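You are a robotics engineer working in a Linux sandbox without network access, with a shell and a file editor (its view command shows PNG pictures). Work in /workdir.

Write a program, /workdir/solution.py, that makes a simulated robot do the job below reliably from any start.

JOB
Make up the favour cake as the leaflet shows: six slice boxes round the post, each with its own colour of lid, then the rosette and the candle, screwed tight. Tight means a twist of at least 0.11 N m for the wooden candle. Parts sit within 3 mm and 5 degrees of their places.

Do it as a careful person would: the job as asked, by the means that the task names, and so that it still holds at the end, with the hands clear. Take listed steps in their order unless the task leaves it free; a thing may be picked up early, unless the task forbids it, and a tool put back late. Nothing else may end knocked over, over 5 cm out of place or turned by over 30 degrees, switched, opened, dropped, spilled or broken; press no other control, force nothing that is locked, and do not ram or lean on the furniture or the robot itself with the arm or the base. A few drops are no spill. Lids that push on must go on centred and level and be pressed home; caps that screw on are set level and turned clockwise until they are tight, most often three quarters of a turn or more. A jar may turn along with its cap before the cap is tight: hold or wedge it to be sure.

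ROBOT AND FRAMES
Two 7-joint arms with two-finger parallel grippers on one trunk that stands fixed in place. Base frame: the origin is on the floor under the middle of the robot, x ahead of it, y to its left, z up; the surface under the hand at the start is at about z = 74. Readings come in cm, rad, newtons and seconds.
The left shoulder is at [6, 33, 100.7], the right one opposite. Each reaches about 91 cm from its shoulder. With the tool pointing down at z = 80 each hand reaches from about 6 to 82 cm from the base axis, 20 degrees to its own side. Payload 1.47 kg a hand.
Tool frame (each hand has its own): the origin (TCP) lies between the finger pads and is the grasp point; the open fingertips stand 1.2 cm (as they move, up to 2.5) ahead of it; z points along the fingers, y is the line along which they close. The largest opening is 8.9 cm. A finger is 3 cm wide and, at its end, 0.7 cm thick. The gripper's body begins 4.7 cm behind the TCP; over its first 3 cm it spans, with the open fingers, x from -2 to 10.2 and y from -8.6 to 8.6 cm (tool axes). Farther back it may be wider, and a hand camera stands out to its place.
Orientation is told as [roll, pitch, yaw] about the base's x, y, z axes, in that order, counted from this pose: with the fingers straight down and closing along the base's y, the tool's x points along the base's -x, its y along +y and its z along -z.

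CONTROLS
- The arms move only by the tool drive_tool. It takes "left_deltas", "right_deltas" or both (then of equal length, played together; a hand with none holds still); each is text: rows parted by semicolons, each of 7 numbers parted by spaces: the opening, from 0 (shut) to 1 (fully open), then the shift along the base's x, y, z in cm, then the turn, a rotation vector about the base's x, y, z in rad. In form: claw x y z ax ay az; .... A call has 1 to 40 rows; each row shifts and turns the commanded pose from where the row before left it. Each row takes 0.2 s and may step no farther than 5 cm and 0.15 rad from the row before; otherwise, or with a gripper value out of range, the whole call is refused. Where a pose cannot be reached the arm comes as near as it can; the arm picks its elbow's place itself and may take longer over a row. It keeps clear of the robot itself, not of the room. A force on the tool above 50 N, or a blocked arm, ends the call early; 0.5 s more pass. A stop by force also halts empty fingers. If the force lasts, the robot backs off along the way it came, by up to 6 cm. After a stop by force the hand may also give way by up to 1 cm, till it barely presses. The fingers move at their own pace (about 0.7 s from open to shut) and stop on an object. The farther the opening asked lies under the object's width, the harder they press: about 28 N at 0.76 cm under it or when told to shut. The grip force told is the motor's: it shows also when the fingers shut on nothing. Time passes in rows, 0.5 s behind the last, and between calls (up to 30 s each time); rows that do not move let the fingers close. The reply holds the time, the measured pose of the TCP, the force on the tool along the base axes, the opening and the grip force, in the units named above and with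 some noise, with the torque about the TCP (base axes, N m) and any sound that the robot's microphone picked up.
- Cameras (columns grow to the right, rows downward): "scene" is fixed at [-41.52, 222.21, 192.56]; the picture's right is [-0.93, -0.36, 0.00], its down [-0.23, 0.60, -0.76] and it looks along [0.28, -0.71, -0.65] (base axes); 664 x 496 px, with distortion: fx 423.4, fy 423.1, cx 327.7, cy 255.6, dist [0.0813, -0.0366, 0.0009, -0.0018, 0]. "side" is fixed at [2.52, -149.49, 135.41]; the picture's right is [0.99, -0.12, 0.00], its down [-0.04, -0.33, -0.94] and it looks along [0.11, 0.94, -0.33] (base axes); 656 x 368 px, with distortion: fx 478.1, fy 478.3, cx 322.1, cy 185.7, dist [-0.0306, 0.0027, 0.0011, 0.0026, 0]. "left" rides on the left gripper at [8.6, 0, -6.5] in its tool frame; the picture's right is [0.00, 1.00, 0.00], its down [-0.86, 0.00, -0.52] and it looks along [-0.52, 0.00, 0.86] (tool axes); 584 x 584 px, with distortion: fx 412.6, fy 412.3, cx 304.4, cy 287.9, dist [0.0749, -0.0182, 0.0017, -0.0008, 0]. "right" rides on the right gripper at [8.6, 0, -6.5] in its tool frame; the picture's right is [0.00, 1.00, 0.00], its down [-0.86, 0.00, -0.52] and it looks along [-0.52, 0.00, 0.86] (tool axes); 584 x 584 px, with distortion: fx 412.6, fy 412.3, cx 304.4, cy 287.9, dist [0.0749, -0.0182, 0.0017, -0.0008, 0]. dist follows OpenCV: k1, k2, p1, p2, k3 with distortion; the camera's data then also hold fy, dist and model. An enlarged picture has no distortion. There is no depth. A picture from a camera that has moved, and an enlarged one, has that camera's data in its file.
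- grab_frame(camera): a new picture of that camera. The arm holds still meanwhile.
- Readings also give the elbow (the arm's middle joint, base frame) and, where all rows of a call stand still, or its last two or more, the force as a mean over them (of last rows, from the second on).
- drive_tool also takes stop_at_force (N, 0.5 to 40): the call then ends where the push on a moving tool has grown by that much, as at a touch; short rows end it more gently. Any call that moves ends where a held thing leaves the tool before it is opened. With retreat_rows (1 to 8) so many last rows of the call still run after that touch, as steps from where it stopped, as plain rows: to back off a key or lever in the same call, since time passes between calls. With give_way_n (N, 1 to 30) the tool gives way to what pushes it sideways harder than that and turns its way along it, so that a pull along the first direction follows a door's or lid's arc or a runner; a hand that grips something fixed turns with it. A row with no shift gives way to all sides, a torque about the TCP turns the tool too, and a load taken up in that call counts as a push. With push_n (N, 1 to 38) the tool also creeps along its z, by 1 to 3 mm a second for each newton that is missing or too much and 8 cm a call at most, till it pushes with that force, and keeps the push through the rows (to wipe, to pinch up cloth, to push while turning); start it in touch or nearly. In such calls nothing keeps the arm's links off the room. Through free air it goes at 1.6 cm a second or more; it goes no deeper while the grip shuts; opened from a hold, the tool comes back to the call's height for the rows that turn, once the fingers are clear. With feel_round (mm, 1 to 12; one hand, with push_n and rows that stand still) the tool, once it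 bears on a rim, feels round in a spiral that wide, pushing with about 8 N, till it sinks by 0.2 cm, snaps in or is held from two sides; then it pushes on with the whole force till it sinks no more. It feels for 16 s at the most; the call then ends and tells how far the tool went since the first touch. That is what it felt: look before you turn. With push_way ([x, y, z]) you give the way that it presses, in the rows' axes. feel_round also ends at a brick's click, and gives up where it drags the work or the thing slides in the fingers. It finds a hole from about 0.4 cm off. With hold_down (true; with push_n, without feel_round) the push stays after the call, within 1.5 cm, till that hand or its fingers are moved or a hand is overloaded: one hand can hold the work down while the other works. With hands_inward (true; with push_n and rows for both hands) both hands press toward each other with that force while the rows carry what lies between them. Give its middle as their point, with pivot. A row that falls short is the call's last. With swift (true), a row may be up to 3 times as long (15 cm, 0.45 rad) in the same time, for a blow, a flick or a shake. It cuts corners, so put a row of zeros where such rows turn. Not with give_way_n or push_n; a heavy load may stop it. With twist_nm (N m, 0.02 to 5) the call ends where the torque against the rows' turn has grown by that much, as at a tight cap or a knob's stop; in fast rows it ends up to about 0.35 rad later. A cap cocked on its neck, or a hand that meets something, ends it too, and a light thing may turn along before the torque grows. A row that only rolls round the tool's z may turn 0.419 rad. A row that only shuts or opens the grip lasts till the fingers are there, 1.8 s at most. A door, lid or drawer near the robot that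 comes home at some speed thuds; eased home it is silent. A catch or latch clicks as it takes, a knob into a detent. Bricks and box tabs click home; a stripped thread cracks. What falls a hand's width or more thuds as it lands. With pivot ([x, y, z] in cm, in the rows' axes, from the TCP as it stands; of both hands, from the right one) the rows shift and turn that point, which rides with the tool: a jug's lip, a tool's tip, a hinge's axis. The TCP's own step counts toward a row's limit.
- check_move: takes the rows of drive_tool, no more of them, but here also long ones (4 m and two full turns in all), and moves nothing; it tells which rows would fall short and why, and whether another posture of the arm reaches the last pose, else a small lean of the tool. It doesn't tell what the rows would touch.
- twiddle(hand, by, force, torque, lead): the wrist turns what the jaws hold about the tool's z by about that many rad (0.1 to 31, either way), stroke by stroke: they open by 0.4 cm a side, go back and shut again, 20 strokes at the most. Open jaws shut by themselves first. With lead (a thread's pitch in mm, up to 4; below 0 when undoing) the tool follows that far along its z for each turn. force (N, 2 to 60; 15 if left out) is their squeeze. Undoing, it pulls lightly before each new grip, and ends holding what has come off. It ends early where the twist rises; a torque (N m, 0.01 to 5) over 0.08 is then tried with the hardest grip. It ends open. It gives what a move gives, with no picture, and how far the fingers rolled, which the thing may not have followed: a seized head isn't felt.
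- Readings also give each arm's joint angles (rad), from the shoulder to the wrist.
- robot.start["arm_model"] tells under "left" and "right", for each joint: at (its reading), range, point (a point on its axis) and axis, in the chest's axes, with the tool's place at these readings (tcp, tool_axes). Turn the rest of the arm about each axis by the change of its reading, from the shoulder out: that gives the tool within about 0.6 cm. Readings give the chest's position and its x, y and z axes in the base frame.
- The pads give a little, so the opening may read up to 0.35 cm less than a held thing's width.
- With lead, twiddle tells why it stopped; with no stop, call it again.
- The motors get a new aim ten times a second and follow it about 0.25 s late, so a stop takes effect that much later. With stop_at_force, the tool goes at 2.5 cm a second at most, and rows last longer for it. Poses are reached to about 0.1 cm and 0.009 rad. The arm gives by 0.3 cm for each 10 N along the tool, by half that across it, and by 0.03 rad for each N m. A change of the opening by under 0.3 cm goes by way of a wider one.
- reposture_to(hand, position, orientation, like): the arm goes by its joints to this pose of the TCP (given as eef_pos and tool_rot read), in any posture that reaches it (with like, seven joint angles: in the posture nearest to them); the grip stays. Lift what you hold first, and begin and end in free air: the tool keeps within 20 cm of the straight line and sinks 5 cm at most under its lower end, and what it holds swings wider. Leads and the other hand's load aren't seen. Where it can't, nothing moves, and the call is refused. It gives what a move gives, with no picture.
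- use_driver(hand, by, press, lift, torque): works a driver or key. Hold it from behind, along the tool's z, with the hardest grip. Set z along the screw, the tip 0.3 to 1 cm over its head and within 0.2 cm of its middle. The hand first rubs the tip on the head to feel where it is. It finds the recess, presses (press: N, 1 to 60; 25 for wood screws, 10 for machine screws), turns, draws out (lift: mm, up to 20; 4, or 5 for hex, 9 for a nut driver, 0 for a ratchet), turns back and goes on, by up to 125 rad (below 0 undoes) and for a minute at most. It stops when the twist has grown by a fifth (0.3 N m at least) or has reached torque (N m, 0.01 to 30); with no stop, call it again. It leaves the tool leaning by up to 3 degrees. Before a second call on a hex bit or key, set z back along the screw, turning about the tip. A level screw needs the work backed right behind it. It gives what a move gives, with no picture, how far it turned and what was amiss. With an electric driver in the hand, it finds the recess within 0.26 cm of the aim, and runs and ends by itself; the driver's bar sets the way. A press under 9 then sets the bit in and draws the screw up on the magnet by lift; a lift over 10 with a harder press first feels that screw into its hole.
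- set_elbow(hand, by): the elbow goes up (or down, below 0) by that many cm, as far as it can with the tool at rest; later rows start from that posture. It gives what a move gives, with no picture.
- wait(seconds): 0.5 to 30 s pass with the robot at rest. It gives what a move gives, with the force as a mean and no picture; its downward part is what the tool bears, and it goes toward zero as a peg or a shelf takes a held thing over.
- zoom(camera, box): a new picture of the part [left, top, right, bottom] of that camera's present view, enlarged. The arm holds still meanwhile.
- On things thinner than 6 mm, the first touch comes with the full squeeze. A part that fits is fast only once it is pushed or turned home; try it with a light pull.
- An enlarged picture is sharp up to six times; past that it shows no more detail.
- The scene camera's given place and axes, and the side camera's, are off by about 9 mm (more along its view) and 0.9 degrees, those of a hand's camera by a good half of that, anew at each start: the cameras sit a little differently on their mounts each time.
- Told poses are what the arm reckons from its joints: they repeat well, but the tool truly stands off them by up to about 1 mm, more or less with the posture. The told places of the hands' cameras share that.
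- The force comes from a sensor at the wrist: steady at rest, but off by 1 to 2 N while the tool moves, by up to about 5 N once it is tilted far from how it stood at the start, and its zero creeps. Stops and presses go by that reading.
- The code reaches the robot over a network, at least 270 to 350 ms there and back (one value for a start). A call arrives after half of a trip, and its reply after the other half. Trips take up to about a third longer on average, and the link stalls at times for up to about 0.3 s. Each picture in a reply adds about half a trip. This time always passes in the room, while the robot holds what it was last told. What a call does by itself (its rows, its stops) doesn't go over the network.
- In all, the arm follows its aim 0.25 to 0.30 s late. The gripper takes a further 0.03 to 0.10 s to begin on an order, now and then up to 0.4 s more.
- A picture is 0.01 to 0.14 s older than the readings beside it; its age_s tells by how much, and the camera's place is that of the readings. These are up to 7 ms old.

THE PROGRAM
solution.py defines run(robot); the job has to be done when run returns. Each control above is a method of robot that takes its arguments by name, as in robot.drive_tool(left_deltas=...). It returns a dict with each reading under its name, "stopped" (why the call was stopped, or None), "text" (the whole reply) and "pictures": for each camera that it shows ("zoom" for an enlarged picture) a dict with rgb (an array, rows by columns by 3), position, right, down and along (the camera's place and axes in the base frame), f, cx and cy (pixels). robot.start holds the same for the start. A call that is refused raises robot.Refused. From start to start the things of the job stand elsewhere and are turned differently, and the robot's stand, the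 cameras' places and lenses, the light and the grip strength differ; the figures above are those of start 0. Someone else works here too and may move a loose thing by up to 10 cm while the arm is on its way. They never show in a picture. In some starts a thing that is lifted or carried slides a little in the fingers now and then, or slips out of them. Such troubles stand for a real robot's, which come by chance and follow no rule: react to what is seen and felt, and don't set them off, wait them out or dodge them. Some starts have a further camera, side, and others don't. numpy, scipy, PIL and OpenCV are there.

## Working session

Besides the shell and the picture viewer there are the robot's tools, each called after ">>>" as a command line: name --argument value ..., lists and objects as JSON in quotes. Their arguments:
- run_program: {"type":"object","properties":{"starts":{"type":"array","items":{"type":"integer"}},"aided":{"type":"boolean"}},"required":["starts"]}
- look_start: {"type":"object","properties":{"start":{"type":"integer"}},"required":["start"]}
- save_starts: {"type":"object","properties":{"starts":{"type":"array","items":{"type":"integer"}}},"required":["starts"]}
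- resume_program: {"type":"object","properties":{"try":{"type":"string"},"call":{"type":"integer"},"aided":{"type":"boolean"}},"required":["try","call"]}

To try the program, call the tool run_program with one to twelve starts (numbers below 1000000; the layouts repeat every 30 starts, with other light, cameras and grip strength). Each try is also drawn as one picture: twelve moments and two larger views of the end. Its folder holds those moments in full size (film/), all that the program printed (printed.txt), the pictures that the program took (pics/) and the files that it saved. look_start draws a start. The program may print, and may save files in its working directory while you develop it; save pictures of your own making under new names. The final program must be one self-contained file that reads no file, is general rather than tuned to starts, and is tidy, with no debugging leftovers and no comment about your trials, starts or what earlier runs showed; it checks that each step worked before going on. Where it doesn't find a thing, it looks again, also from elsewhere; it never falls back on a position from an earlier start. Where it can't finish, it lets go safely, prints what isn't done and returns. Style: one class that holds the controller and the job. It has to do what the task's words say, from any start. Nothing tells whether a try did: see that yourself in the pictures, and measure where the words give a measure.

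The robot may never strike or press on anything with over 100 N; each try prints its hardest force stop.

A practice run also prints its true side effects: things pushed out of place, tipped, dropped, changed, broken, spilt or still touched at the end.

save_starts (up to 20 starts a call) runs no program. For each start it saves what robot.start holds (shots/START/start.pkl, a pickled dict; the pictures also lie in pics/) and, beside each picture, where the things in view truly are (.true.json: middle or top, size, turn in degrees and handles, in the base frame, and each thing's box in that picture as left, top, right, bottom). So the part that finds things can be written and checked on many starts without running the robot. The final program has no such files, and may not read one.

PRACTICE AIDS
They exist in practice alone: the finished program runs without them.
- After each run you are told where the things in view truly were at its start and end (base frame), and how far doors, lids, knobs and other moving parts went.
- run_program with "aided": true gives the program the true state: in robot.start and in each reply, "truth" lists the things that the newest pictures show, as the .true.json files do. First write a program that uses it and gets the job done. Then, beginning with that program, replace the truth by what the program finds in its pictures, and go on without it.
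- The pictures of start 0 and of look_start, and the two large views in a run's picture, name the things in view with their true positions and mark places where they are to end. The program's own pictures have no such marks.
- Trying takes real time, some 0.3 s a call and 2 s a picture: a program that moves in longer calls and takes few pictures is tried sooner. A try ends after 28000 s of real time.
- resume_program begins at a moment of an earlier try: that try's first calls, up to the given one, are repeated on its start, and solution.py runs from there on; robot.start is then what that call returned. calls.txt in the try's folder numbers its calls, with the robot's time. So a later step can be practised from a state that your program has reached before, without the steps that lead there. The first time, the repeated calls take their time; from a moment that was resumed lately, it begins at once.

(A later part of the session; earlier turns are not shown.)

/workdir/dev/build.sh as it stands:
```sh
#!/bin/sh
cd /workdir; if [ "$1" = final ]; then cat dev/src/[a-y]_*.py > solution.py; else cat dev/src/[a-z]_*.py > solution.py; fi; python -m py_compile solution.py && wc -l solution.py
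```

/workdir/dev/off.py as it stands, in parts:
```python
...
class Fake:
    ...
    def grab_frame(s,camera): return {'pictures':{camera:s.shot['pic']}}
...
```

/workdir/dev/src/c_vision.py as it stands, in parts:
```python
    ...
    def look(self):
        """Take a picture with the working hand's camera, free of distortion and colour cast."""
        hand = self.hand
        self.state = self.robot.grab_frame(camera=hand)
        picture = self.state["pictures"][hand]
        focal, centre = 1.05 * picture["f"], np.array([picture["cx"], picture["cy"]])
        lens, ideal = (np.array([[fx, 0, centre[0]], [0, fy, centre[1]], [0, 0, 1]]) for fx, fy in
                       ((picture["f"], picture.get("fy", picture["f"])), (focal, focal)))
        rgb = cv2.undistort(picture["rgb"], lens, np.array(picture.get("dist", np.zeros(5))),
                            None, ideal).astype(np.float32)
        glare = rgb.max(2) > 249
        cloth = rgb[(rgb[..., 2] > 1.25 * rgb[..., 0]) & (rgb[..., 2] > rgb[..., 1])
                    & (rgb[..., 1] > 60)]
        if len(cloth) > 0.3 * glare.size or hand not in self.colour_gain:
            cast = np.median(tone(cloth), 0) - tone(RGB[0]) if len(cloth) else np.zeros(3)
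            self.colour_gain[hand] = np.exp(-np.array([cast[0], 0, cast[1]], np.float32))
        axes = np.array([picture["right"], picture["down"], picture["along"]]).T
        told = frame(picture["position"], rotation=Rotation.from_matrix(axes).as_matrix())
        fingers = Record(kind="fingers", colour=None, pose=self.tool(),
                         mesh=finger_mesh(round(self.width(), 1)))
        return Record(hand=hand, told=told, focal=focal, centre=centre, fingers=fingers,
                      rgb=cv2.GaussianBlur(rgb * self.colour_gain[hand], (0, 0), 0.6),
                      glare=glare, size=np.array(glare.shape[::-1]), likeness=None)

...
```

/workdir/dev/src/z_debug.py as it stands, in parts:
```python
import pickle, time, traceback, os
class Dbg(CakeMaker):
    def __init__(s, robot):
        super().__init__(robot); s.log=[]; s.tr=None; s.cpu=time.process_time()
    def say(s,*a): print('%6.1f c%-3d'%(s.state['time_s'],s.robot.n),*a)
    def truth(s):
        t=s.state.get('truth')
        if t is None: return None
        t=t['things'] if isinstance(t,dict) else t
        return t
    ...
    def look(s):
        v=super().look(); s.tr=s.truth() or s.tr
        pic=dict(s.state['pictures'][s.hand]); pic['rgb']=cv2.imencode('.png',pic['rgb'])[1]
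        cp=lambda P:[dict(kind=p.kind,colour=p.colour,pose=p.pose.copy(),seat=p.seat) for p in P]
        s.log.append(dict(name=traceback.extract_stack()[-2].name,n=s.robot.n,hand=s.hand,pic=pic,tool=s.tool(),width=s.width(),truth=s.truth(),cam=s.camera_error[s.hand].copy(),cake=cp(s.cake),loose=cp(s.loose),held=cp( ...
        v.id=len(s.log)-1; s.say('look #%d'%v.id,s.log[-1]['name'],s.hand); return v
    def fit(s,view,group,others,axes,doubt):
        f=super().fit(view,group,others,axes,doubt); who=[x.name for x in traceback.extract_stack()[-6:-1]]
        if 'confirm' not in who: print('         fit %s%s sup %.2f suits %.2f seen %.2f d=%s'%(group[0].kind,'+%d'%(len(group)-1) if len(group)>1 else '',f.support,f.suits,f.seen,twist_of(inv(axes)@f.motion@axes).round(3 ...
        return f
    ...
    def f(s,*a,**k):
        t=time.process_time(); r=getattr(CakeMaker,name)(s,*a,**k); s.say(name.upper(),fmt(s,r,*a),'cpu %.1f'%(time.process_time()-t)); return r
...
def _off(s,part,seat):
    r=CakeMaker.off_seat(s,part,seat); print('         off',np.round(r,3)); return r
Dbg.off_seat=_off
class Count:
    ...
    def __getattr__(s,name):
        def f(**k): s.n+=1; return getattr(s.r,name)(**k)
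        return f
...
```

>>> run_program --starts '[0]' --aided true

```text
start 0: the program crashed; ended at 14 s after 3 calls; force stops 0; side effects: none; picture: runs/008_start0/film.png
truly, at the start (base frame, cm): cake board middle [45.7, -13.1, 78.0], turned -35.0 degrees; pink slice box middle [64.9, -38.5, 76.2], turned -86.0 degrees; pink slice lid middle [62.1, 9.8, 75.6], turned -160.0 degrees; cream slice box middle [54.2, -47.9, 76.2], turned 0.0 degrees; cream slice lid middle [54.7, 27.1, 75.6], turned 141.0 degrees; brown slice box middle [67.2, 23.7, 76.2], turned -167.0 degrees; brown slice lid middle [72.4, 37.7, 75.6], turned 122.0 degrees; pink slice box middle [41.5, -35.9, 76.2], turned -19.0 degrees; pink slice lid middle [78.7, -36.0, 75.6], turned -161.0 degrees; cream slice box middle [69.8, -17.3, 76.2], turned -174.0 degrees; cream slice lid middle [64.6, -49.3, 75.6], turned 2.0 degrees; brown slice box middle [56.2, 44.0, 76.2], turned -37.0 degrees; brown slice lid middle [42.9, 8.5, 75.6], turned -86.0 degrees; gold rosette middle [73.1, 1.8, 74.7], turned -102.0 degrees; wooden candle middle [57.1, -36.2, 77.3], turned -76.0 degrees
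truly, at the end (base frame, cm): cake board middle [45.7, -13.1, 78.0], turned -35.0 degrees; pink slice box middle [64.9, -38.5, 76.2], turned -86.0 degrees; pink slice lid middle [62.1, 9.8, 75.6], turned -160.0 degrees; cream slice box middle [54.2, -47.9, 76.2], turned 0.0 degrees; cream slice lid middle [54.7, 27.1, 75.6], turned 141.0 degrees; brown slice box middle [67.2, 23.7, 76.2], turned -167.0 degrees; brown slice lid middle [72.4, 37.7, 75.6], turned 122.0 degrees; pink slice box middle [41.5, -35.9, 76.2], turned -19.0 degrees; pink slice lid middle [78.7, -36.0, 75.6], turned -161.0 degrees; cream slice box middle [69.8, -17.3, 76.2], turned -174.0 degrees; cream slice lid middle [64.6, -49.3, 75.6], turned 2.0 degrees; brown slice box middle [56.2, 44.0, 76.2], turned -37.0 degrees; brown slice lid middle [42.9, 8.5, 75.6], turned -86.0 degrees; gold rosette middle [73.1, 1.8, 74.7], turned -102.0 degrees; wooden candle middle [57.1, -36.2, 77.3], turned -76.0 degrees
ck (most recent call last):
  File "solution.py", line 1318, in run
    try: j.run()
         ~~~~~^^
  File "solution.py", line 1235, in run
    self.get_to_know_the_table()
    ~~~~~~~~~~~~~~~~~~~~~~~~~~^^
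  File "solution.py", line 1299, in f
    t=time.process_time(); r=getattr(CakeMaker,name)(s,*a,**k); s.say(name.upper(),fmt(s,r,*a),'cpu %.1f'%(time.process_time()-t)); return r
                             ~~~~~~~~~~~~~~~~~~~~~~~^^^^^^^^^^
  File "solution.py", line 736, in get_to_know_the_table
    views += self.survey(offset)
  File "solution.py", line 710, in survey
    yield self.overview(x - offset, (y + offset) * SIDE[hand])
          ~~~~~~~~~~~~~^^^^^^^^^^^^^^^^^^^^^^^^^^^^^^^^^^^^^^^
  File "solution.py", line 699, in overview
    return self.look()
           ~~~~~~~~~^^
  File "solution.py", line 1278, in look
    v=super().look(); s.tr=s.truth() or s.tr
  File "solution.py", line 313, in look
    fingers = Record(kind="fingers", colour=None, pose=self.tool(),
                                                       ~~~~~~~~~^^
  File "solution.py", line 813, in tool
    rotation = Rotation.from_euler("xyz", self.reading("tool_rot")).as_matrix()
                                          ~~~~~~~~~~~~^^^^^^^^^^^^
  File "solution.py", line 807, in reading
    return self.state[f"{self.hand}_{name}"]
           ~~~~~~~~~~^^^^^^^^^^^^^^^^^^^^^^^
KeyError: 'left_tool_rot'
.
.
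.
.
.
.
.
.
.
.
.
.
.
.
.
.
.
.
.
.
.
.
.
.
.
.
.
.
.
.
.
.
.
.
.
.
.
.
.
.
.
.
.
.
.
.
.
.
.
.
.
.
.
.
.
.
.
.
.
.

Traceback (most recent call last):
  File "solution.py", line 1321, in run
    pickle.dump(dict(log=j.log,heights=j.heights,free=j.free,pale=j.pale),open('log.pkl','wb')); print('.\n'*60); j.say('END cpu %.0f'%(time.process_time()-j.cpu),[st.tries for st in j.steps],[int(st.part is not None) for st in j.steps],j.tight)
                                                                                                                  ~~~~~^^^^^^^^^^^^^^^^^^^^^^^^^^^^^^^^^^^^^^^^^^^^^^^^^^^^^^^^^^^^^^^^^^^^^^^^^^^^^^^^^^^^^^^^^^^^^^^^^^^^^^^^^^^^^^^^^^^^^^^^^^^^^^
  File "solution.py", line 1263, in say
    def say(s,*a): print('%6.1f c%-3d'%(s.state['time_s'],s.robot.n),*a)
                                        ~~~~~~~^^^^^^^^^^
KeyError: 'time_s'
```

```bash
cd /workdir; python - <<'E'
p='dev/src/c_vision.py'; s=open(p).read()
s=s.replace('''        self.state = self.robot.grab_frame(camera=hand)
        picture = self.state["pictures"][hand]
''','''        picture = self.robot.grab_frame(camera=hand)["pictures"][hand]
''')
open(p,'w').write(s)
p='dev/src/z_debug.py'; s=open(p).read()
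s=s.replace("t=s.state.get('truth')","t=s.robot.last.get('truth')").replace("dict(s.state['pictures'][s.hand])","dict(s.robot.last['pictures'][s.hand])")
s=s.replace("def f(**k): s.n+=1; return getattr(s.r,name)(**k)","def f(**k): s.n+=1; s.last=getattr(s.r,name)(**k); return s.last")
s=s.replace("class Dbg(CakeMaker):","_LOG=open('log.txt','w',buffering=1)\ndef dprint(*a): print(*a,file=_LOG)\nclass Dbg(CakeMaker):")
s=s.replace("def say(s,*a): print(","def say(s,*a): dprint(").replace("who: print(","who: dprint(").replace("; print('         off'","; dprint('         off'")
s=s.replace("print('.\\n'*60); j.say('END","print(j.state['time_s'],'END")
open(p,'w').write(s)
E
dev/build.sh
```

```text
1322 solution.py
```

>>> run_program --starts '[0]' --aided true

```text
start 0: the program ran to its end; ended at 667 s after 335 calls; force stops 0; side effects: none; picture: runs/009_start0/film.png
truly, at the start (base frame, cm): cake board middle [45.7, -13.1, 78.0], turned -35.0 degrees; pink slice box middle [64.9, -38.5, 76.2], turned -86.0 degrees; pink slice lid middle [62.1, 9.8, 75.6], turned -160.0 degrees; cream slice box middle [54.2, -47.9, 76.2], turned 0.0 degrees; cream slice lid middle [54.7, 27.1, 75.6], turned 141.0 degrees; brown slice box middle [67.2, 23.7, 76.2], turned -167.0 degrees; brown slice lid middle [72.4, 37.7, 75.6], turned 122.0 degrees; pink slice box middle [41.5, -35.9, 76.2], turned -19.0 degrees; pink slice lid middle [78.7, -36.0, 75.6], turned -161.0 degrees; cream slice box middle [69.8, -17.3, 76.2], turned -174.0 degrees; cream slice lid middle [64.6, -49.3, 75.6], turned 2.0 degrees; brown slice box middle [56.2, 44.0, 76.2], turned -37.0 degrees; brown slice lid middle [42.9, 8.5, 75.6], turned -86.0 degrees; gold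 rosette middle [73.1, 1.8, 74.7], turned -102.0 degrees; wooden candle middle [57.1, -36.2, 77.3], turned -76.0 degrees
truly, at the end (base frame, cm): cake board middle [45.7, -13.1, 78.0], turned -35.0 degrees; pink slice box middle [46.2, -8.4, 77.0], turned 85.0 degrees; pink slice lid middle [45.3, -17.8, 79.8], turned -95.0 degrees; cream slice box middle [41.8, -10.4, 77.0], turned 145.0 degrees; cream slice lid middle [41.8, -10.4, 79.8], turned 145.0 degrees; brown slice box middle [50.1, -11.1, 77.0], turned 24.0 degrees; brown slice lid middle [41.4, -15.1, 79.8], turned -155.0 degrees; pink slice box middle [45.3, -17.8, 77.0], turned -95.0 degrees; pink slice lid middle [46.2, -8.3, 79.8], turned 85.0 degrees; cream slice box middle [49.6, -15.8, 77.0], turned -35.0 degrees; cream slice lid middle [49.6, -15.8, 79.8], turned -35.0 degrees; brown slice box middle [41.3, -15.1, 77.0], turned -155.0 degrees; brown slice lid middle [50.1, -11.0, 79.8], turned 24.0 degrees; gold rosette middle [45.8, -13.1, 80.4], turned -117.0 degrees; wooden candle middle [45.7, -13.1, 85.1], turned -82.0 degrees
666.8 END cpu 54 [1, 1, 1, 1, 1, 1, 1, 1, 1, 1, 1, 1, 1, 1] [1, 1, 1, 1, 1, 1, 1, 1, 1, 1, 1, 1, 1, 1] False
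```

```bash
cd /workdir; L=runs/009_start0/log.txt; grep -E "SOLVE|found|GET_TO|PICK|SETTLE|STOPOVER|MISS|PUT_|SEARCH" $L | cut -c1-170; echo; awk '/PICK/{n++} n==1' $L | cut -c1-190 | head -50
```

```text
  48.3 c27  found in #10 board None [ 45.6 -14.4  74. ] tilt 0 sup 0.55 suits 0.86 seen 1.00 [cake  err [-0.08 -1.31  0.08] yaw -0.1 tilt 0.1/0]
  48.3 c27  found in #11 board None [ 46.1 -14.3  74. ] tilt 0 sup 0.62 suits 0.85 seen 1.00 [cake  err [ 0.36 -1.23  0.09] yaw 0.1 tilt 0.1/0]
  56.3 c29  SOLVE_CAMERA 1 misfit 0.4 [0.001, -0.162, 0.339, 0.005, -0.01, -0.005] [cake  err [ 0.73 -0.32  0.08] yaw 0.6 tilt 0.0/0] cpu 0.0
  60.6 c31  SOLVE_CAMERA 2 misfit 0.5 [-0.485, 0.416, 0.609, 0.006, -0.012, -0.002] [cake  err [-0.05 -0.06  0.08] yaw 0.3 tilt 0.0/0] cpu 0.0
  64.9 c33  SOLVE_CAMERA 3 misfit 0.6 [-0.41, 0.463, 0.6, 0.008, -0.014, 0.0] [cake  err [-0.02 -0.04  0.08] yaw 0.2 tilt 0.0/0] cpu 0.0
  69.3 c35  SOLVE_CAMERA 4 misfit 0.7 [-0.415, 0.464, 0.592, 0.008, -0.014, -0.001] [cake  err [-0.03 -0.04  0.08] yaw 0.2 tilt 0.0/0] cpu 0.0
  78.9 c39  SOLVE_CAMERA 1 misfit 0.1 [-0.0, 0.18, -0.375, -0.001, -0.003, -0.001] [cake  err [ 0.22 -0.07  0.08] yaw -0.6 tilt 0.0/0] cpu 0.0
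  83.3 c41  SOLVE_CAMERA 2 misfit 0.4 [0.096, 0.524, -0.226, -0.0, -0.003, -0.001] [cake  err [-0.08  0.12  0.08] yaw -0.6 tilt 0.0/0] cpu 0.0
  87.6 c43  SOLVE_CAMERA 3 misfit 0.7 [0.122, 0.585, -0.238, 0.002, -0.003, -0.002] [cake  err [-0.08  0.1   0.08] yaw -0.5 tilt 0.0/0] cpu 0.0
  91.8 c45  SOLVE_CAMERA 4 misfit 0.7 [0.121, 0.593, -0.252, 0.002, -0.003, -0.002] [cake  err [-0.07  0.1   0.08] yaw -0.6 tilt 0.0/0] cpu 0.0
  91.8 c45  found in #0 box brown [56.1 44.1 74. ] tilt 0 sup 0.75 suits 0.90 seen 0.87 [brown err [-0.11  0.09  0.03] yaw -0.2 tilt 0.0/0]
  91.8 c45  found in #0 lid cream [54.5 27.3 74. ] tilt 0 sup 0.97 suits 0.90 seen 1.00 [cream err [-0.23  0.16  0.01] yaw -0.1 tilt 0.0/0]
  91.8 c45  found in #1 lid brown [72.3 37.8 74. ] tilt 0 sup 0.94 suits 0.88 seen 1.00 [brown err [-0.12  0.05  0.  ] yaw 0.1 tilt 0.0/0]
  91.8 c45  found in #3 box brown [67.1 23.8 74. ] tilt 0 sup 0.67 suits 0.86 seen 0.97 [brown err [-0.08  0.1   0.02] yaw 0.1 tilt 0.0/0]
  91.8 c45  found in #3 lid pink [62.   9.8 74. ] tilt 0 sup 0.66 suits 0.96 seen 1.00 [pink  err [-0.12  0.02  0.  ] yaw 0.1 tilt 0.0/0]
  91.8 c45  found in #3 rosette None [73.   1.9 74. ] tilt 0 sup 0.77 suits 0.95 seen 1.00 [gold  err [-0.09  0.07 -0.  ] yaw -0.0 tilt 0.0/0]
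  91.8 c45  found in #4 lid brown [42.8  8.6 74. ] tilt 0 sup 0.93 suits 0.89 seen 1.00 [brown err [-0.11  0.06  0.01] yaw 0.5 tilt 0.0/0]
  91.8 c45  found in #6 box cream [ 54.1 -48.   74. ] tilt 0 sup 0.74 suits 0.92 seen 1.00 [cream err [-0.05 -0.06  0.03] yaw 0.4 tilt 0.0/0]
  91.8 c45  found in #6 box pink [ 41.4 -36.   74. ] tilt 0 sup 0.62 suits 0.82 seen 1.00 [pink  err [-0.08 -0.15  0.03] yaw 0.6 tilt 0.0/0]
  91.8 c45  found in #6 candle None [ 56.8 -36.2  74. ] tilt 0 sup 0.81 suits 0.91 seen 0.93 [woode err [-0.26  0.04  0.  ] yaw 0.0 tilt 0.0/0]
  91.8 c45  found in #7 box pink [ 64.7 -38.6  74. ] tilt 0 sup 0.84 suits 0.81 seen 1.00 [pink  err [-0.18 -0.06  0.03] yaw 1.1 tilt 0.0/0]
  91.8 c45  found in #7 lid pink [ 78.3 -36.   74. ] tilt 0 sup 0.94 suits 0.95 seen 0.96 [pink  err [-0.37  0.01  0.  ] yaw 0.6 tilt 0.0/0]
  91.8 c45  found in #7 lid cream [ 64.6 -49.4  74. ] tilt 0 sup 0.85 suits 0.90 seen 1.00 [cream err [-0.04 -0.06  0.  ] yaw 0.8 tilt 0.0/0]
  91.8 c45  found in #9 box cream [ 69.8 -17.5  74. ] tilt 0 sup 0.79 suits 0.84 seen 1.00 [cream err [-0.   -0.16  0.03] yaw 0.3 tilt 0.1/0]
  91.8 c45  GET_TO_KNOW_THE_TABLE missing [] n=14 cpu 22.3
 128.0 c54  PICK cream box right lean 0 cost 2.1 -> True cpu 0.5
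 142.1 c61  MISS [0.   0.01 0.14] 0.004
 146.6 c65  SETTLE cream box True off [0.046 0.017 0.   ] [cream err [-0.13 -0.1   0.01] yaw 1.2 tilt 0.0/0] cpu 0.1
 164.6 c73  PICK brown box left lean 0 cost 2.8 -> True cpu 0.4
 177.7 c78  MISS [0.02 0.02 0.25] 0.003
 182.2 c82  SETTLE brown box True off [0.021 0.002 0.   ] [brown err [-0.    0.1   0.03] yaw 0.3 tilt 0.0/0] cpu 0.1
 200.9 c91  PICK pink box right lean 0 cost 1.8 -> True cpu 0.5
 212.0 c96  MISS [0.01 0.06 0.16] 0.004
 216.5 c100 SETTLE pink box True off [0.046 0.003 0.002] [pink  err [-0.06 -0.08  0.03] yaw 0.2 tilt 0.0/0] cpu 0.2
 229.0 c107 PICK pink box right lean 0 cost 2.8 -> True cpu 0.6
 243.3 c112 MISS [0.   0.   0.09] 0.004
 247.8 c116 SETTLE pink box True off [0.035 0.003 0.004] [pink  err [-0.03 -0.03  0.03] yaw 0.5 tilt 0.1/0] cpu 0.2
 262.7 c123 PICK cream box right lean 0 cost 2.6 -> True cpu 0.5
 276.4 c128 MISS [-0.05 -0.01  0.16] 0.007
 280.9 c132 SETTLE cream box True off [0.013 0.015 0.001] [cream err [-0.07 -0.08  0.01] yaw 0.2 tilt 0.0/0] cpu 0.2
 301.9 c141 PICK brown box left lean 0 cost 3.4 -> True cpu 0.6
 315.8 c146 MISS [-0.07 -0.05  0.25] 0.003
 320.4 c150 SETTLE brown box True off [0.094 0.018 0.001] [brown err [-0.08  0.08  0.05] yaw -0.6 tilt 0.0/0] cpu 0.3
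 338.9 c158 PICK cream lid right lean 0 cost 2.7 -> True cpu 0.6
 350.5 c163 MISS [0.03 0.08 0.08] 0.005
 361.9 c171 SETTLE cream lid True off [0.089 0.016 0.002] [cream err [-0.11 -0.05 -0.01] yaw 1.0 tilt 0.0/0] cpu 0.2
 375.2 c178 PICK brown lid right lean 0 cost 2.2 -> True cpu 0.6
 387.6 c183 MISS [ 0.04 -0.05  0.11] 0.001
 405.5 c194 MISS [0.06 0.06 0.1 ] 0.007
 408.8 c196 MISS [0.07 0.06 0.27] 0.003
 413.5 c200 SETTLE brown lid True off [0.115 0.022 0.002] [brown err [-0.08 -0.02 -0.02] yaw 1.1 tilt 0.1/0] cpu 0.3
 435.9 c211 PICK pink lid left lean 0 cost 2.7 -> True cpu 0.5
 455.1 c222 MISS [ 0.02 -0.04  0.17] 0.002
 458.2 c224 MISS [ 0.03 -0.06  0.36] 0.003
 463.0 c228 SETTLE pink lid True off [0.098 0.    0.001] [pink  err [-0.08  0.05  0.  ] yaw -0.5 tilt 0.0/0] cpu 0.3
 480.9 c236 PICK pink lid right lean 10 cost 5.1 -> True cpu 0.6
 512.6 c255 SETTLE pink lid True off [0.05  0.004 0.001] [pink  err [-0.04  0.03  0.  ] yaw 0.3 tilt 0.0/0] cpu 0.2
 530.0 c263 PICK cream lid left lean 0 cost 2.6 -> True cpu 0.6
 542.2 c268 MISS [-0.02  0.04  0.23] 0.008
 547.1 c271 MISS [ 0.1  -0.06  0.33] 0.003
 553.9 c276 SETTLE cream lid True off [0.059 0.001 0.001] [cream err [-0.09  0.11  0.01] yaw 0.5 tilt 0.0/0] cpu 0.3
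 569.3 c284 PICK brown lid left lean 0 cost 3.8 -> True cpu 0.4
 585.9 c291 MISS [ 0.   -0.02  0.14] 0.006
 588.8 c293 MISS [ 0.05 -0.05  0.32] 0.002
 593.5 c297 SETTLE brown lid True off [0.102 0.011 0.004] [brown err [-0.07  0.07 -0.01] yaw -0.4 tilt 0.1/0] cpu 0.3
 606.7 c304 PICK None rosette left lean 10 cost 5.0 -> True cpu 0.5
 620.1 c310 MISS [ 0.1  -0.03  0.25] 0.002
 624.8 c314 SETTLE rosette True off [0.069 0.002 0.   ] [gold  err [-0.08  0.07  0.  ] yaw 0.0 tilt 0.0/0] cpu 0.3
 644.9 c323 PICK None candle right lean 0 cost 1.6 -> True cpu 0.5
 657.2 c330 MISS [0.05 0.07 0.2 ] 0.004
 661.7 c334 SETTLE candle True off [0.039 0.001 0.001] [woode err [-0.05  0.    0.  ] yaw 0.0 tilt 0.0/0] cpu 0.2

 128.0 c54  PICK cream box right lean 0 cost 2.1 -> True cpu 0.5
 133.7 c55  drive r 20  [54.03, -18.96, 81.91] F [-0.2, 0.4, -0.3] w 0.56  
 133.7 c56  look #22 line_up right
         fit box sup 0.77 suits 0.90 seen 0.69 d=[-0.129, 0.054, -0.016, 0.002, 0.002, -0.003] [cream err [-0.07 -0.19 -0.07] yaw 1.3 tilt 0.1/0]
         fit box sup 0.78 suits 0.90 seen 0.69 d=[-0.16, 0.043, 0.026, 0.008, -0.0, 0.0] [cream err [-0.09 -0.2  -0.09] yaw 1.1 tilt 0.3/0]
         fit board sup 0.85 suits 0.80 seen 0.30 d=[-0.045, -0.288, -0.029, 0.003, -0.002, 0.013] [cake  err [-0.12 -0.19  0.05] yaw 0.2 tilt 0.2/0]
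         off [0.126 0.002 0.015]
 136.6 c57  drive r 6 {'stop_at_force': 4.0} [52.25, -17.84, 80.71] F [-0.3, 0.3, 0.0] w 0.56  
 136.6 c58  look #23 line_up right
         fit box sup 0.75 suits 0.92 seen 0.70 d=[-0.015, -0.029, 0.01, 0.004, -0.001, -0.0] [cream err [-0.11 -0.2  -0.07] yaw 1.2 tilt 0.2/0]
         fit box sup 0.76 suits 0.91 seen 0.70 d=[-0.023, -0.032, 0.024, 0.006, -0.002, 0.001] [cream err [-0.11 -0.2  -0.07] yaw 1.2 tilt 0.3/0]
         fit board sup 0.86 suits 0.82 seen 0.33 d=[-0.014, 0.011, -0.038, 0.002, -0.002, -0.001] [cake  err [-0.12 -0.16  0.04] yaw 0.2 tilt 0.2/0]
         off [0.089 0.003 0.003]
 138.6 c59  drive r 2 {'stop_at_force': 4.0} [52.36, -17.78, 80.7] F [-0.4, 0.2, 0.0] w 0.56  
 138.6 c60  look #24 line_up right
         fit box sup 0.73 suits 0.91 seen 0.69 d=[-0.025, -0.023, 0.02, 0.002, -0.0, -0.0] [cream err [-0.03 -0.15  0.  ] yaw 1.2 tilt 0.2/0]
         fit box sup 0.75 suits 0.92 seen 0.69 d=[-0.038, -0.028, 0.039, 0.005, -0.001, 0.001] [cream err [-0.04 -0.15 -0.01] yaw 1.1 tilt 0.4/0]
         fit board sup 0.84 suits 0.82 seen 0.33 d=[-0.019, 0.012, -0.039, 0.002, -0.002, 0.0] [cake  err [-0.13 -0.14  0.04] yaw 0.2 tilt 0.2/0]
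         off [0.001 0.026 0.004]
 142.1 c61  drive r 9 {'stop_at_force': 3.5} [52.06, -17.56, 79.28] F [-0.4, 0.8, 0.5] w 0.56 STOP stopped in row 9 (right hand): the force on the tool changed by as much as was asked; the c
 142.1 c61  MISS [0.   0.01 0.14] 0.004
 142.1 c62  look #25 insert right
         fit box sup 0.60 suits 0.88 seen 0.69 d=[0.029, -0.009, 0.025, 0.003, -0.002, 0.001] [cream err [-0.11 -0.21 -0.05] yaw 1.1 tilt 0.3/0]
         fit box sup 0.59 suits 0.85 seen 0.71 d=[0.15, -0.017, -0.006, 0.008, 0.031, -0.002] [cream err [-0.04 -0.1  -0.01] yaw 1.3 tilt 1.6/0]
         fit box sup 0.61 suits 0.85 seen 0.70 d=[0.139, -0.021, 0.016, 0.013, 0.029, -0.0] [cream err [-0.05 -0.1  -0.02] yaw 1.3 tilt 1.6/0]
         fit board sup 0.84 suits 0.81 seen 0.30 d=[0.01, 0.014, -0.045, 0.002, -0.003, 0.0] [cake  err [-0.11 -0.22  0.03] yaw 0.2 tilt 0.2/0]
         off [0.014 0.083 0.005]
 142.1 c62  INSERT -> True missing [] cpu 0.8
 144.4 c63  drive r 2  [52.05, -17.56, 79.28] F [-0.5, 0.8, 0.1] w 2.2  
 146.6 c64  drive r 6  [52.0, -17.43, 88.31] F [-0.6, 0.6, -0.1] w 2.2  
 146.6 c65  look #26 attempt right
         fit board sup 0.75 suits 0.87 seen 0.68 d=[-0.027, -0.022, -0.036, 0.001, -0.001, -0.0] [cake  err [-0.13 -0.23  0.04] yaw 0.2 tilt 0.1/0]
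         fit box sup 0.68 suits 0.84 seen 1.00 d=[-0.017, -0.006, -0.094, -0.003, -0.005, 0.001] [cream err [-0.15 -0.13 -0.06] yaw 1.2 tilt 0.3/0]
         off [0.018 0.094 0.005]
         fit box sup 0.67 suits 0.84 seen 1.00 d=[-0.003, 0.047, -0.017, -0.0, -0.0, 0.0] [cream err [-0.13 -0.1   0.01] yaw 1.2 tilt 0.0/0]
         off [0.046 0.017 0.   ]
 146.6 c65  SETTLE cream box True off [0.046 0.017 0.   ] [cream err [-0.13 -0.1   0.01] yaw 1.2 tilt 0.0/0] cpu 0.1
 150.7 c66  drive r 12  [29.99, -46.0, 101.87] F [-0.6, 0.5, 0.4] w 8.88  
 155.3 c67  drive l 18  [64.05, 23.14, 87.45] F [0.0, 0.5, -0.3] w 2.16  
 155.3 c68  look #27 pick left
         fit box sup 0.90 suits 0.93 seen 1.00 d=[-0.011, -0.043, 0.012, -0.001, -0.001, 0.002] [brown err [-0.09  0.06  0.04] yaw 0.2 tilt 0.0/0]
         fit box sup 0.77 suits 0.88 seen 1.00 d=[-0.007, 0.001, 0.004, -0.001, -0.0, -0.001] [brown err [-1.4   0.45  0.04] yaw 120.1 tilt 0.1/0]
         fit box sup 0.79 suits 0.89 seen 1.00 d=[-0.005, -0.001, 0.002, -0.001, -0.0, -0.0] [brown err [-1.09 -0.88  0.04] yaw -119.8 tilt 0.1/0]
 157.7 c69  drive l 3  [64.04, 23.11, 83.51] F [-0.1, 0.6, 0.0] w 2.16  
 161.1 c70  drive l 12 {'stop_at_force': 4.0} [63.99, 23.0, 78.44] F [0.0, 0.4, 0.0] w 2.16  
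 162.9 c71  drive l 2  [64.0, 22.99, 78.48] F [0.0, 0.2, 0.5] w 0.56  
 164.6 c72  drive l 4  [64.1, 23.02, 80.97] F [0.1, 0.4, -0.5] w 0.56  
 164.6 c73  look #28 pick left
         fit box sup 0.86 suits 0.94 seen 0.70 d=[0.142, -0.076, 0.069, -0.005, -0.008, -0.002] [brown err [-0.05  0.03 -0.02] yaw -0.0 tilt 0.7/0]
         fit box sup 0.86 suits 0.94 seen 0.70 d=[0.15, -0.078, 0.065, -0.006, -0.009, -0.001] [brown err [-0.06  0.04 -0.02] yaw -0.1 tilt 0.8/0]
```

```bash
cd /workdir && ls dev dev/src runs && wc -l dev/src/* && cat dev/build.sh && cat dev/src/a_head.py dev/src/b_init.py
```

```text
dev:
aided1.py
build.sh
candle_exp.py
colstat.py
off.py
refine.py
src

dev/src:
a_head.py
b_init.py
c_vision.py
d_world.py
e_motion.py
f_job.py
z_debug.py

runs:
003_start0
004_start0
005_start0
006_start0
007_start12
007_start3
008_start0
009_start0
  266 dev/src/a_head.py
   26 dev/src/b_init.py
  333 dev/src/c_vision.py
  177 dev/src/d_world.py
  207 dev/src/e_motion.py
  246 dev/src/f_job.py
   67 dev/src/z_debug.py
 1322 total
#!/bin/sh
cd /workdir; if [ "$1" = final ]; then cat dev/src/[a-y]_*.py > solution.py; else cat dev/src/[a-z]_*.py > solution.py; fi; python -m py_compile solution.py && wc -l solution.py
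"""Make up the favour cake: six slice boxes, their lids, the rosette and the candle.

Lengths are in cm and angles in rad. A pose is a 4x4 matrix in the base frame. A part's own frame
lies in the middle of its underside, and a slice's x points from its tip to its back wall. Parts
are found and measured by laying their known shapes over the hand cameras' pictures.
"""
from functools import lru_cache
from itertools import product
from types import SimpleNamespace as Record

import cv2
import numpy as np
from numpy.linalg import inv, norm
from scipy.optimize import least_squares
from scipy.spatial.transform import Rotation

# The robot.
HANDS = ("left", "right")
SIDE = {"left": 1, "right": -1}
SHOULDER = {"left": np.array([6, 33, 100.7]), "right": np.array([6, -33, 100.7])}
TOOL_DOWN = np.diag([-1.0, 1.0, -1.0])
CAMERA_PLACE = np.array([8.6, 0, -6.5])
CAMERA_TILT = 0.543
FULL_OPENING = 8.9
FINGER = ((0, 0.7), (1, 0.7), (1.6, 1.3), (2.8, 1.3), (3.8, 2), (5, 2), (6, 3.2), (7.5, 4.2))

# The leaflet: the colours anticlockwise from above, and the pockets in the order they are filled.
COLOURS = ("pink", "cream", "brown")
POCKET_ORDER = (1, 2, 0, 3, 4, 5)
SEAT = {"box": (4.75, 0, 0.8), "lid": (0, 0, 3.4), "rosette": (0, 0, 5.7), "candle": (0, 0, 7.8)}
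STOCK = [(kind, colour, 2) for kind in ("box", "lid") for colour in COLOURS] + [
    ("rosette", None, 1), ("candle", None, 1)]
SLICE_MIDDLE = 0.787
THREAD_PITCH_MM = 1.25
TIGHT_NM = 0.11

# The width that the fingers hold of each part, and the opening with which they come to it.
HELD_WIDTH = {"box": 0.55, "lid": 1.7, "rosette": 2.35, "candle": 2.0}
OPEN_WIDTH = {"box": 2.2, "lid": 3.6, "rosette": 4.2, "candle": 4.0}

# The places, told from its seat, at which a part is looked at on its way in; and the last push (N).
WAY_IN = {"box": ((2.5, 0, 2.6), (0.35, 0, 1.4)), "lid": ((1.5, 0, 2.8), (0, 0, 1.7)),
          "rosette": ((0, 0, 4.4), (0, 0, 2.9)), "candle": ((0, 0, 2.4), (0, 0, 0.8))}
HOVER = 9.0
TRIES = 6

# Where the left hand's camera looks down on the table; the right hand's places mirror them.
SURVEY_HEIGHT = 112.0
SURVEY = ((36, 44), (57, 52), (76, 42), (76, 14), (57, 18), (36, 14))
PARK = (34, 46)

# A fit counts from this score on.
GOOD_FIT = 0.56

# Colours of the surfaces, lit from above; "own" stands for a slice's colour.
PALETTE = {
    "cloth": (91, 116, 140), "white": (215, 215, 215), "grey": (100, 100, 98),
    "pink": (215, 155, 173), "cream": (225, 216, 182), "brown": (115, 85, 72),
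    "gold": (205, 173, 86), "bore": (90, 65, 25), "ochre": (200, 150, 48), "red": (175, 38, 44),
    "wax": (98, 155, 208), "steel": (150, 150, 155), "black": (30, 30, 30), "own": (190, 155, 140)}
SURFACE = {name: index for index, name in enumerate(PALETTE)}
RGB = np.array(list(PALETTE.values()), np.float32)

# The map of the table: the corner, the size of a cell and the number of cells.
MAP_CORNER, MAP_CELL, MAP_SHAPE = np.array([0.0, -90.0]), 1.0, (120, 180)


def turn(vector):
    return Rotation.from_rotvec(vector).as_matrix()


def frame(place=(0, 0, 0), yaw=0.0, rotation=None):
    pose = np.eye(4)
    pose[:3, 3] = place
    pose[:3, :3] = turn([0, 0, yaw]) if rotation is None else rotation
    return pose


def pose_of(twist):
    return frame(twist[:3], rotation=turn(twist[3:]))


def twist_of(pose):
    return np.r_[pose[:3, 3], Rotation.from_matrix(pose[:3, :3]).as_rotvec()]


def apply(pose, points):
    return np.asarray(points) @ pose[:3, :3].T + pose[:3, 3]


def raised(pose, height):
    return frame((0, 0, height)) @ pose


def heading(pose):
    return np.arctan2(pose[1, 0], pose[0, 0])


def tilt(pose):
    return np.arccos(np.clip(pose[2, 2], -1, 1))


def wrap(angle):
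    return (angle + np.pi) % (2 * np.pi) - np.pi


def unit(vectors):
    return vectors / (norm(vectors, axis=-1, keepdims=True) + 1e-12)


def pointing(yaw, lean):
    """The tool's axes when it leans in the plane of its camera and is then turned by yaw."""
    return turn([0, 0, yaw]) @ turn([0, lean, 0]) @ TOOL_DOWN


def fingertip(width):
    """How far the fingertips stand ahead of the TCP at an opening."""
    return np.sqrt(5.5 ** 2 - (width / 2 - 0.89) ** 2) - 3.0


def tone(rgb):
    """Two colour ratios, which shading leaves alone, and a small measure of brightness."""
    logs = np.log(rgb + 4)
    return np.stack([logs[..., 0] - logs[..., 1], logs[..., 2] - logs[..., 1],
                     logs.sum(-1) / 12], -1)


def outline(angles, offsets=0.0, centre=0.0, lobes=1.0):
    """A polygon given by its sides, with the way in which its corners move as it is grown."""
    normals = np.c_[np.cos(angles), np.sin(angles)]
    offsets = offsets + centre * normals[:, 0]
    meet = inv(np.stack([normals, np.roll(normals, -1, 0)], 1))
    corners = np.einsum("nij,nj->ni", meet, np.c_[offsets, np.roll(offsets, -1)])
    return Record(normals=normals, offsets=offsets, corners=corners,
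                  growth=meet.sum(2) * np.reshape(lobes, (-1, 1)))


def around(count):
    return np.arange(count) * 2 * np.pi / count


SLICE = outline(np.radians([0, 120, 180, 240]), np.array([3.4, 2.22, 3.4, 2.22]))
HEXAGON, ROUND, KNOB = outline(around(6)), outline(around(20)), outline(around(14), centre=1.0)
LOBED = outline(around(48), lobes=np.tile([1, 0.984, 0.945, 0.984], 12))

# Each part as outlines swept through rings of (growth, height, surface up to the next ring).
SHAPES = {
    "box": [(SLICE, [(0, 0.07, "own"), (0, 3.39, "own"), (-0.31, 3.39, "white"),
                     (-0.31, 4.2, "white"), (-0.41, 4.39, "white"), (-0.57, 4.39, "grey"),
                     (-0.55, 0.3, "grey")])],
    "lid": [(SLICE, [(-0.25, 1.2, "own"), (-0.25, 0.04, "own"), (0, 0.04, "own"),
                     (0, 1.49, "own")]),
            (KNOB, [(0.58, 1.5, "red"), (0.82, 1.85, "red"), (0.84, 2.78, "red"),
                    (0.6, 3.17, "red")])],
    "rosette": [(LOBED, [(2.7, 0, "gold"), (2.7, 0.3, "gold")]),
                (ROUND, [(1.19, 0.3, "ochre"), (1.19, 1.4, "gold"), (0.45, 1.4, "bore"),
                         (0.45, 0.35, "bore")])],
    "candle": [(ROUND, [(0.99, 0, "wax"), (0.99, 4.47, "wax"), (0.88, 4.6, "wax")]),
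               (ROUND, [(0.19, 4.6, "ochre"), (0.445, 5.25, "ochre"), (0.33, 5.9, "ochre"),
                        (0.06, 6.6, "ochre")])],
    "board": [(HEXAGON, [(8.95, 0.05, "gold"), (8.95, 1.75, "gold"), (8.45, 1.75, "gold"),
                         (8.24, 1.42, "gold"), (8.24, 0.82, "white")]),
              (HEXAGON, [(1.26, 0.82, "white"), (1.26, 5.35, "white"), (1.04, 5.7, "white")]),
              (ROUND, [(0.38, 5.7, "steel"), (0.37, 8.1, "steel")])]}

# The room that each part takes up, as prisms of (outline, inner growth, outer growth, height).
BULK = {
    "box": [(SLICE, -0.54, 0, 4.4), (SLICE, -9, 0, 0.4)],
    "lid": [(SLICE, -9, 0, 1.5), (KNOB, -9, 0.85, 3.2)],
    "rosette": [(ROUND, -9, 2.7, 0.3), (ROUND, -9, 1.2, 1.4)],
    "candle": [(ROUND, -9, 1.0, 4.6), (ROUND, -9, 0.45, 6.6)],
    "board": [(HEXAGON, 8.24, 8.95, 1.75), (HEXAGON, -9, 8.95, 0.8), (HEXAGON, -9, 1.25, 5.7),
              (ROUND, -9, 0.4, 8.1)]}

# The turns at which a part is looked for, and its point that stands out from the cloth.
TURNS = {"box": around(24), "lid": around(24), "rosette": [0], "candle": [0],
         "board": around(36)[:6]}
MARK = {"box": (SLICE_MIDDLE, 0, 2.5), "lid": (SLICE_MIDDLE, 0, 1.2), "rosette": (0, 0, 0.3),
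        "candle": (0, 0, 5.4), "board": (0, 0, 1)}


def mesh_of(sweeps):
    """Faces and edges of solids, each given as rings of corners and the surface of each band."""
    quads, normals, surfaces, ends, sides = [], [], [], [], []
    for rings, bands in sweeps:
        caps = [np.broadcast_to(ring.mean(0), ring.shape) for ring in (rings[0], rings[-1])]
        grid = np.array([caps[0], *rings, caps[1]])
        ahead = np.roll(grid, -1, 1)
        index = sum(map(len, quads)) + np.arange(grid[1:, :, 0].size).reshape(len(grid) - 1, -1)
        quads.append(np.stack([grid[:-1], ahead[:-1], ahead[1:], grid[1:]], 2).reshape(-1, 4, 3))
        normals.append(unit(np.cross(ahead[1:] - grid[:-1], grid[1:] - ahead[:-1])).reshape(-1, 3))
        surfaces.append(np.repeat([SURFACE[band] for band in bands[:1] + bands], grid.shape[1]))
        ends += [np.stack([grid[1:-1], ahead[1:-1]], 2), np.stack([grid[1:-2], grid[2:-1]], 2)]
        sides += [np.stack([index[:-1], index[1:]], 2),
                  np.stack([index[1:-1], np.roll(index[1:-1], 1, 1)], 2)]
    quads, normals, surfaces = (np.concatenate(rows) for rows in (quads, normals, surfaces))
    ends = np.concatenate([end.reshape(-1, 2, 3) for end in ends])
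    sides = np.concatenate([side.reshape(-1, 2) for side in sides])
    sharp = ((normals[sides].prod(1).sum(1) < 0.75)
             | (surfaces[sides[:, 0]] != surfaces[sides[:, 1]]))
    corners = quads.reshape(-1, 3)
    centre = (corners.min(0) + corners.max(0)) / 2
    along = [start + np.linspace(0, 1, int(norm(end - start) / 0.6) + 2)[:, None] * (end - start)
             for start, end in ends]
    along = np.concatenate(along)
    points = along[np.unique(np.round(along / 0.6), axis=0, return_index=True)[1]]
    return Record(quads=quads, normals=normals, surfaces=surfaces, ends=ends, sides=sides,
                  sharp=sharp, centre=centre, radius=norm(corners - centre, axis=1).max(),
                  corners=np.unique(corners, axis=0), points=points)


@lru_cache(None)
def part_mesh(kind):
    return mesh_of([([np.c_[shape.corners + size * shape.growth, np.full(len(shape.corners), z)]
                      for size, z, _ in rings], [surface for _, _, surface in rings])
                    for shape, rings in SHAPES[kind]])


@lru_cache(None)
def finger_mesh(width):
    """The two fingers in the tool's frame, a little oversize, to tell what they hide."""
    sweeps = []
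    for side in (1, -1):
        rings = [side * np.array([[1.7, -0.1, 0], [1.7, thick + 0.2, 0], [-1.7, thick + 0.2, 0],
                                  [-1.7, -0.1, 0]])
                 + [0, side * width / 2, fingertip(width) + 0.15 - back]
                 for back, thick in FINGER[::-1]]
        sweeps.append((rings, ["black"] * len(rings)))
    return mesh_of(sweeps)


@lru_cache(None)
def hand_points(width):
    """Points on the fingers, the gripper's body, the wrist and the camera, in the tool's frame."""
    fingers = [(x, side * (width / 2 + y), fingertip(width) - back) for back, thick in FINGER
               for x in (-1.55, -0.8, 0, 0.8, 1.55) for y in (0, thick) for side in (1, -1)]
    body = [(x, y, z) for z, half in ((-4.7, 2.8), (-9, 3.5), (-15, 4.5), (-22, 5.5))
            for x in (-half, 0, half) for y in (-5.5, -2.5, 0, 2.5, 5.5)]
    camera = [(x, y, z) for x, z in ((7.3, -7), (9.8, -5.6), (11.2, -8), (9, -9.5), (6, -10.5))
              for y in (-1.4, 1.4)]
    return np.array(fingers + body + camera)


def new_part(kind, pose, colour=None):
    return Record(kind=kind, colour=colour, pose=pose, mesh=part_mesh(kind), seat=None)


def shifted(parts, motion):
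    """Copies of the parts, moved together."""
    return [Record(**{**vars(part), "pose": motion @ part.pose}) for part in parts]


def middle(part):
    return apply(part.pose, part.mesh.centre)


def distance(part, points):
    """How far each point is from a part; below zero inside it."""
    local = apply(inv(part.pose), points)
    gaps = []
    for shape, inner, outer, height in BULK[part.kind]:
        size = (local[:, :2] @ shape.normals.T - shape.offsets).max(1)
        gaps.append(np.max([inner - size, size - outer, local[:, 2] - height, -local[:, 2]], 0))
    return np.min(gaps, 0)


class CakeMaker:
    """The controller of both arms, and the job."""

    def __init__(self, robot):
        self.robot = robot
        self.state = robot.start
        self.random = np.random.default_rng(0)
        self.opening = {hand: FULL_OPENING for hand in HANDS}
        self.camera_error = {hand: np.eye(4) for hand in HANDS}
        self.colour_gain = {}
        self.table = 74.0
        self.heights = np.zeros(MAP_SHAPE)
        self.free = np.zeros(MAP_SHAPE, bool)
        self.pale = np.zeros(MAP_SHAPE, bool)
        self.cake = []
        self.loose = []
        self.held = None
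        self.grasp = None
        self.hand = None
        self.steps = [Record(kind=kind, colour=COLOURS[pocket % 3], pocket=pocket, part=None, tries=0)
                      for kind in ("box", "lid") for pocket in POCKET_ORDER]
        self.steps += [Record(kind=kind, colour=None, pocket=None, part=None, tries=0)
                       for kind in ("rosette", "candle")]
        self.failed = []
        self.tight = False
```

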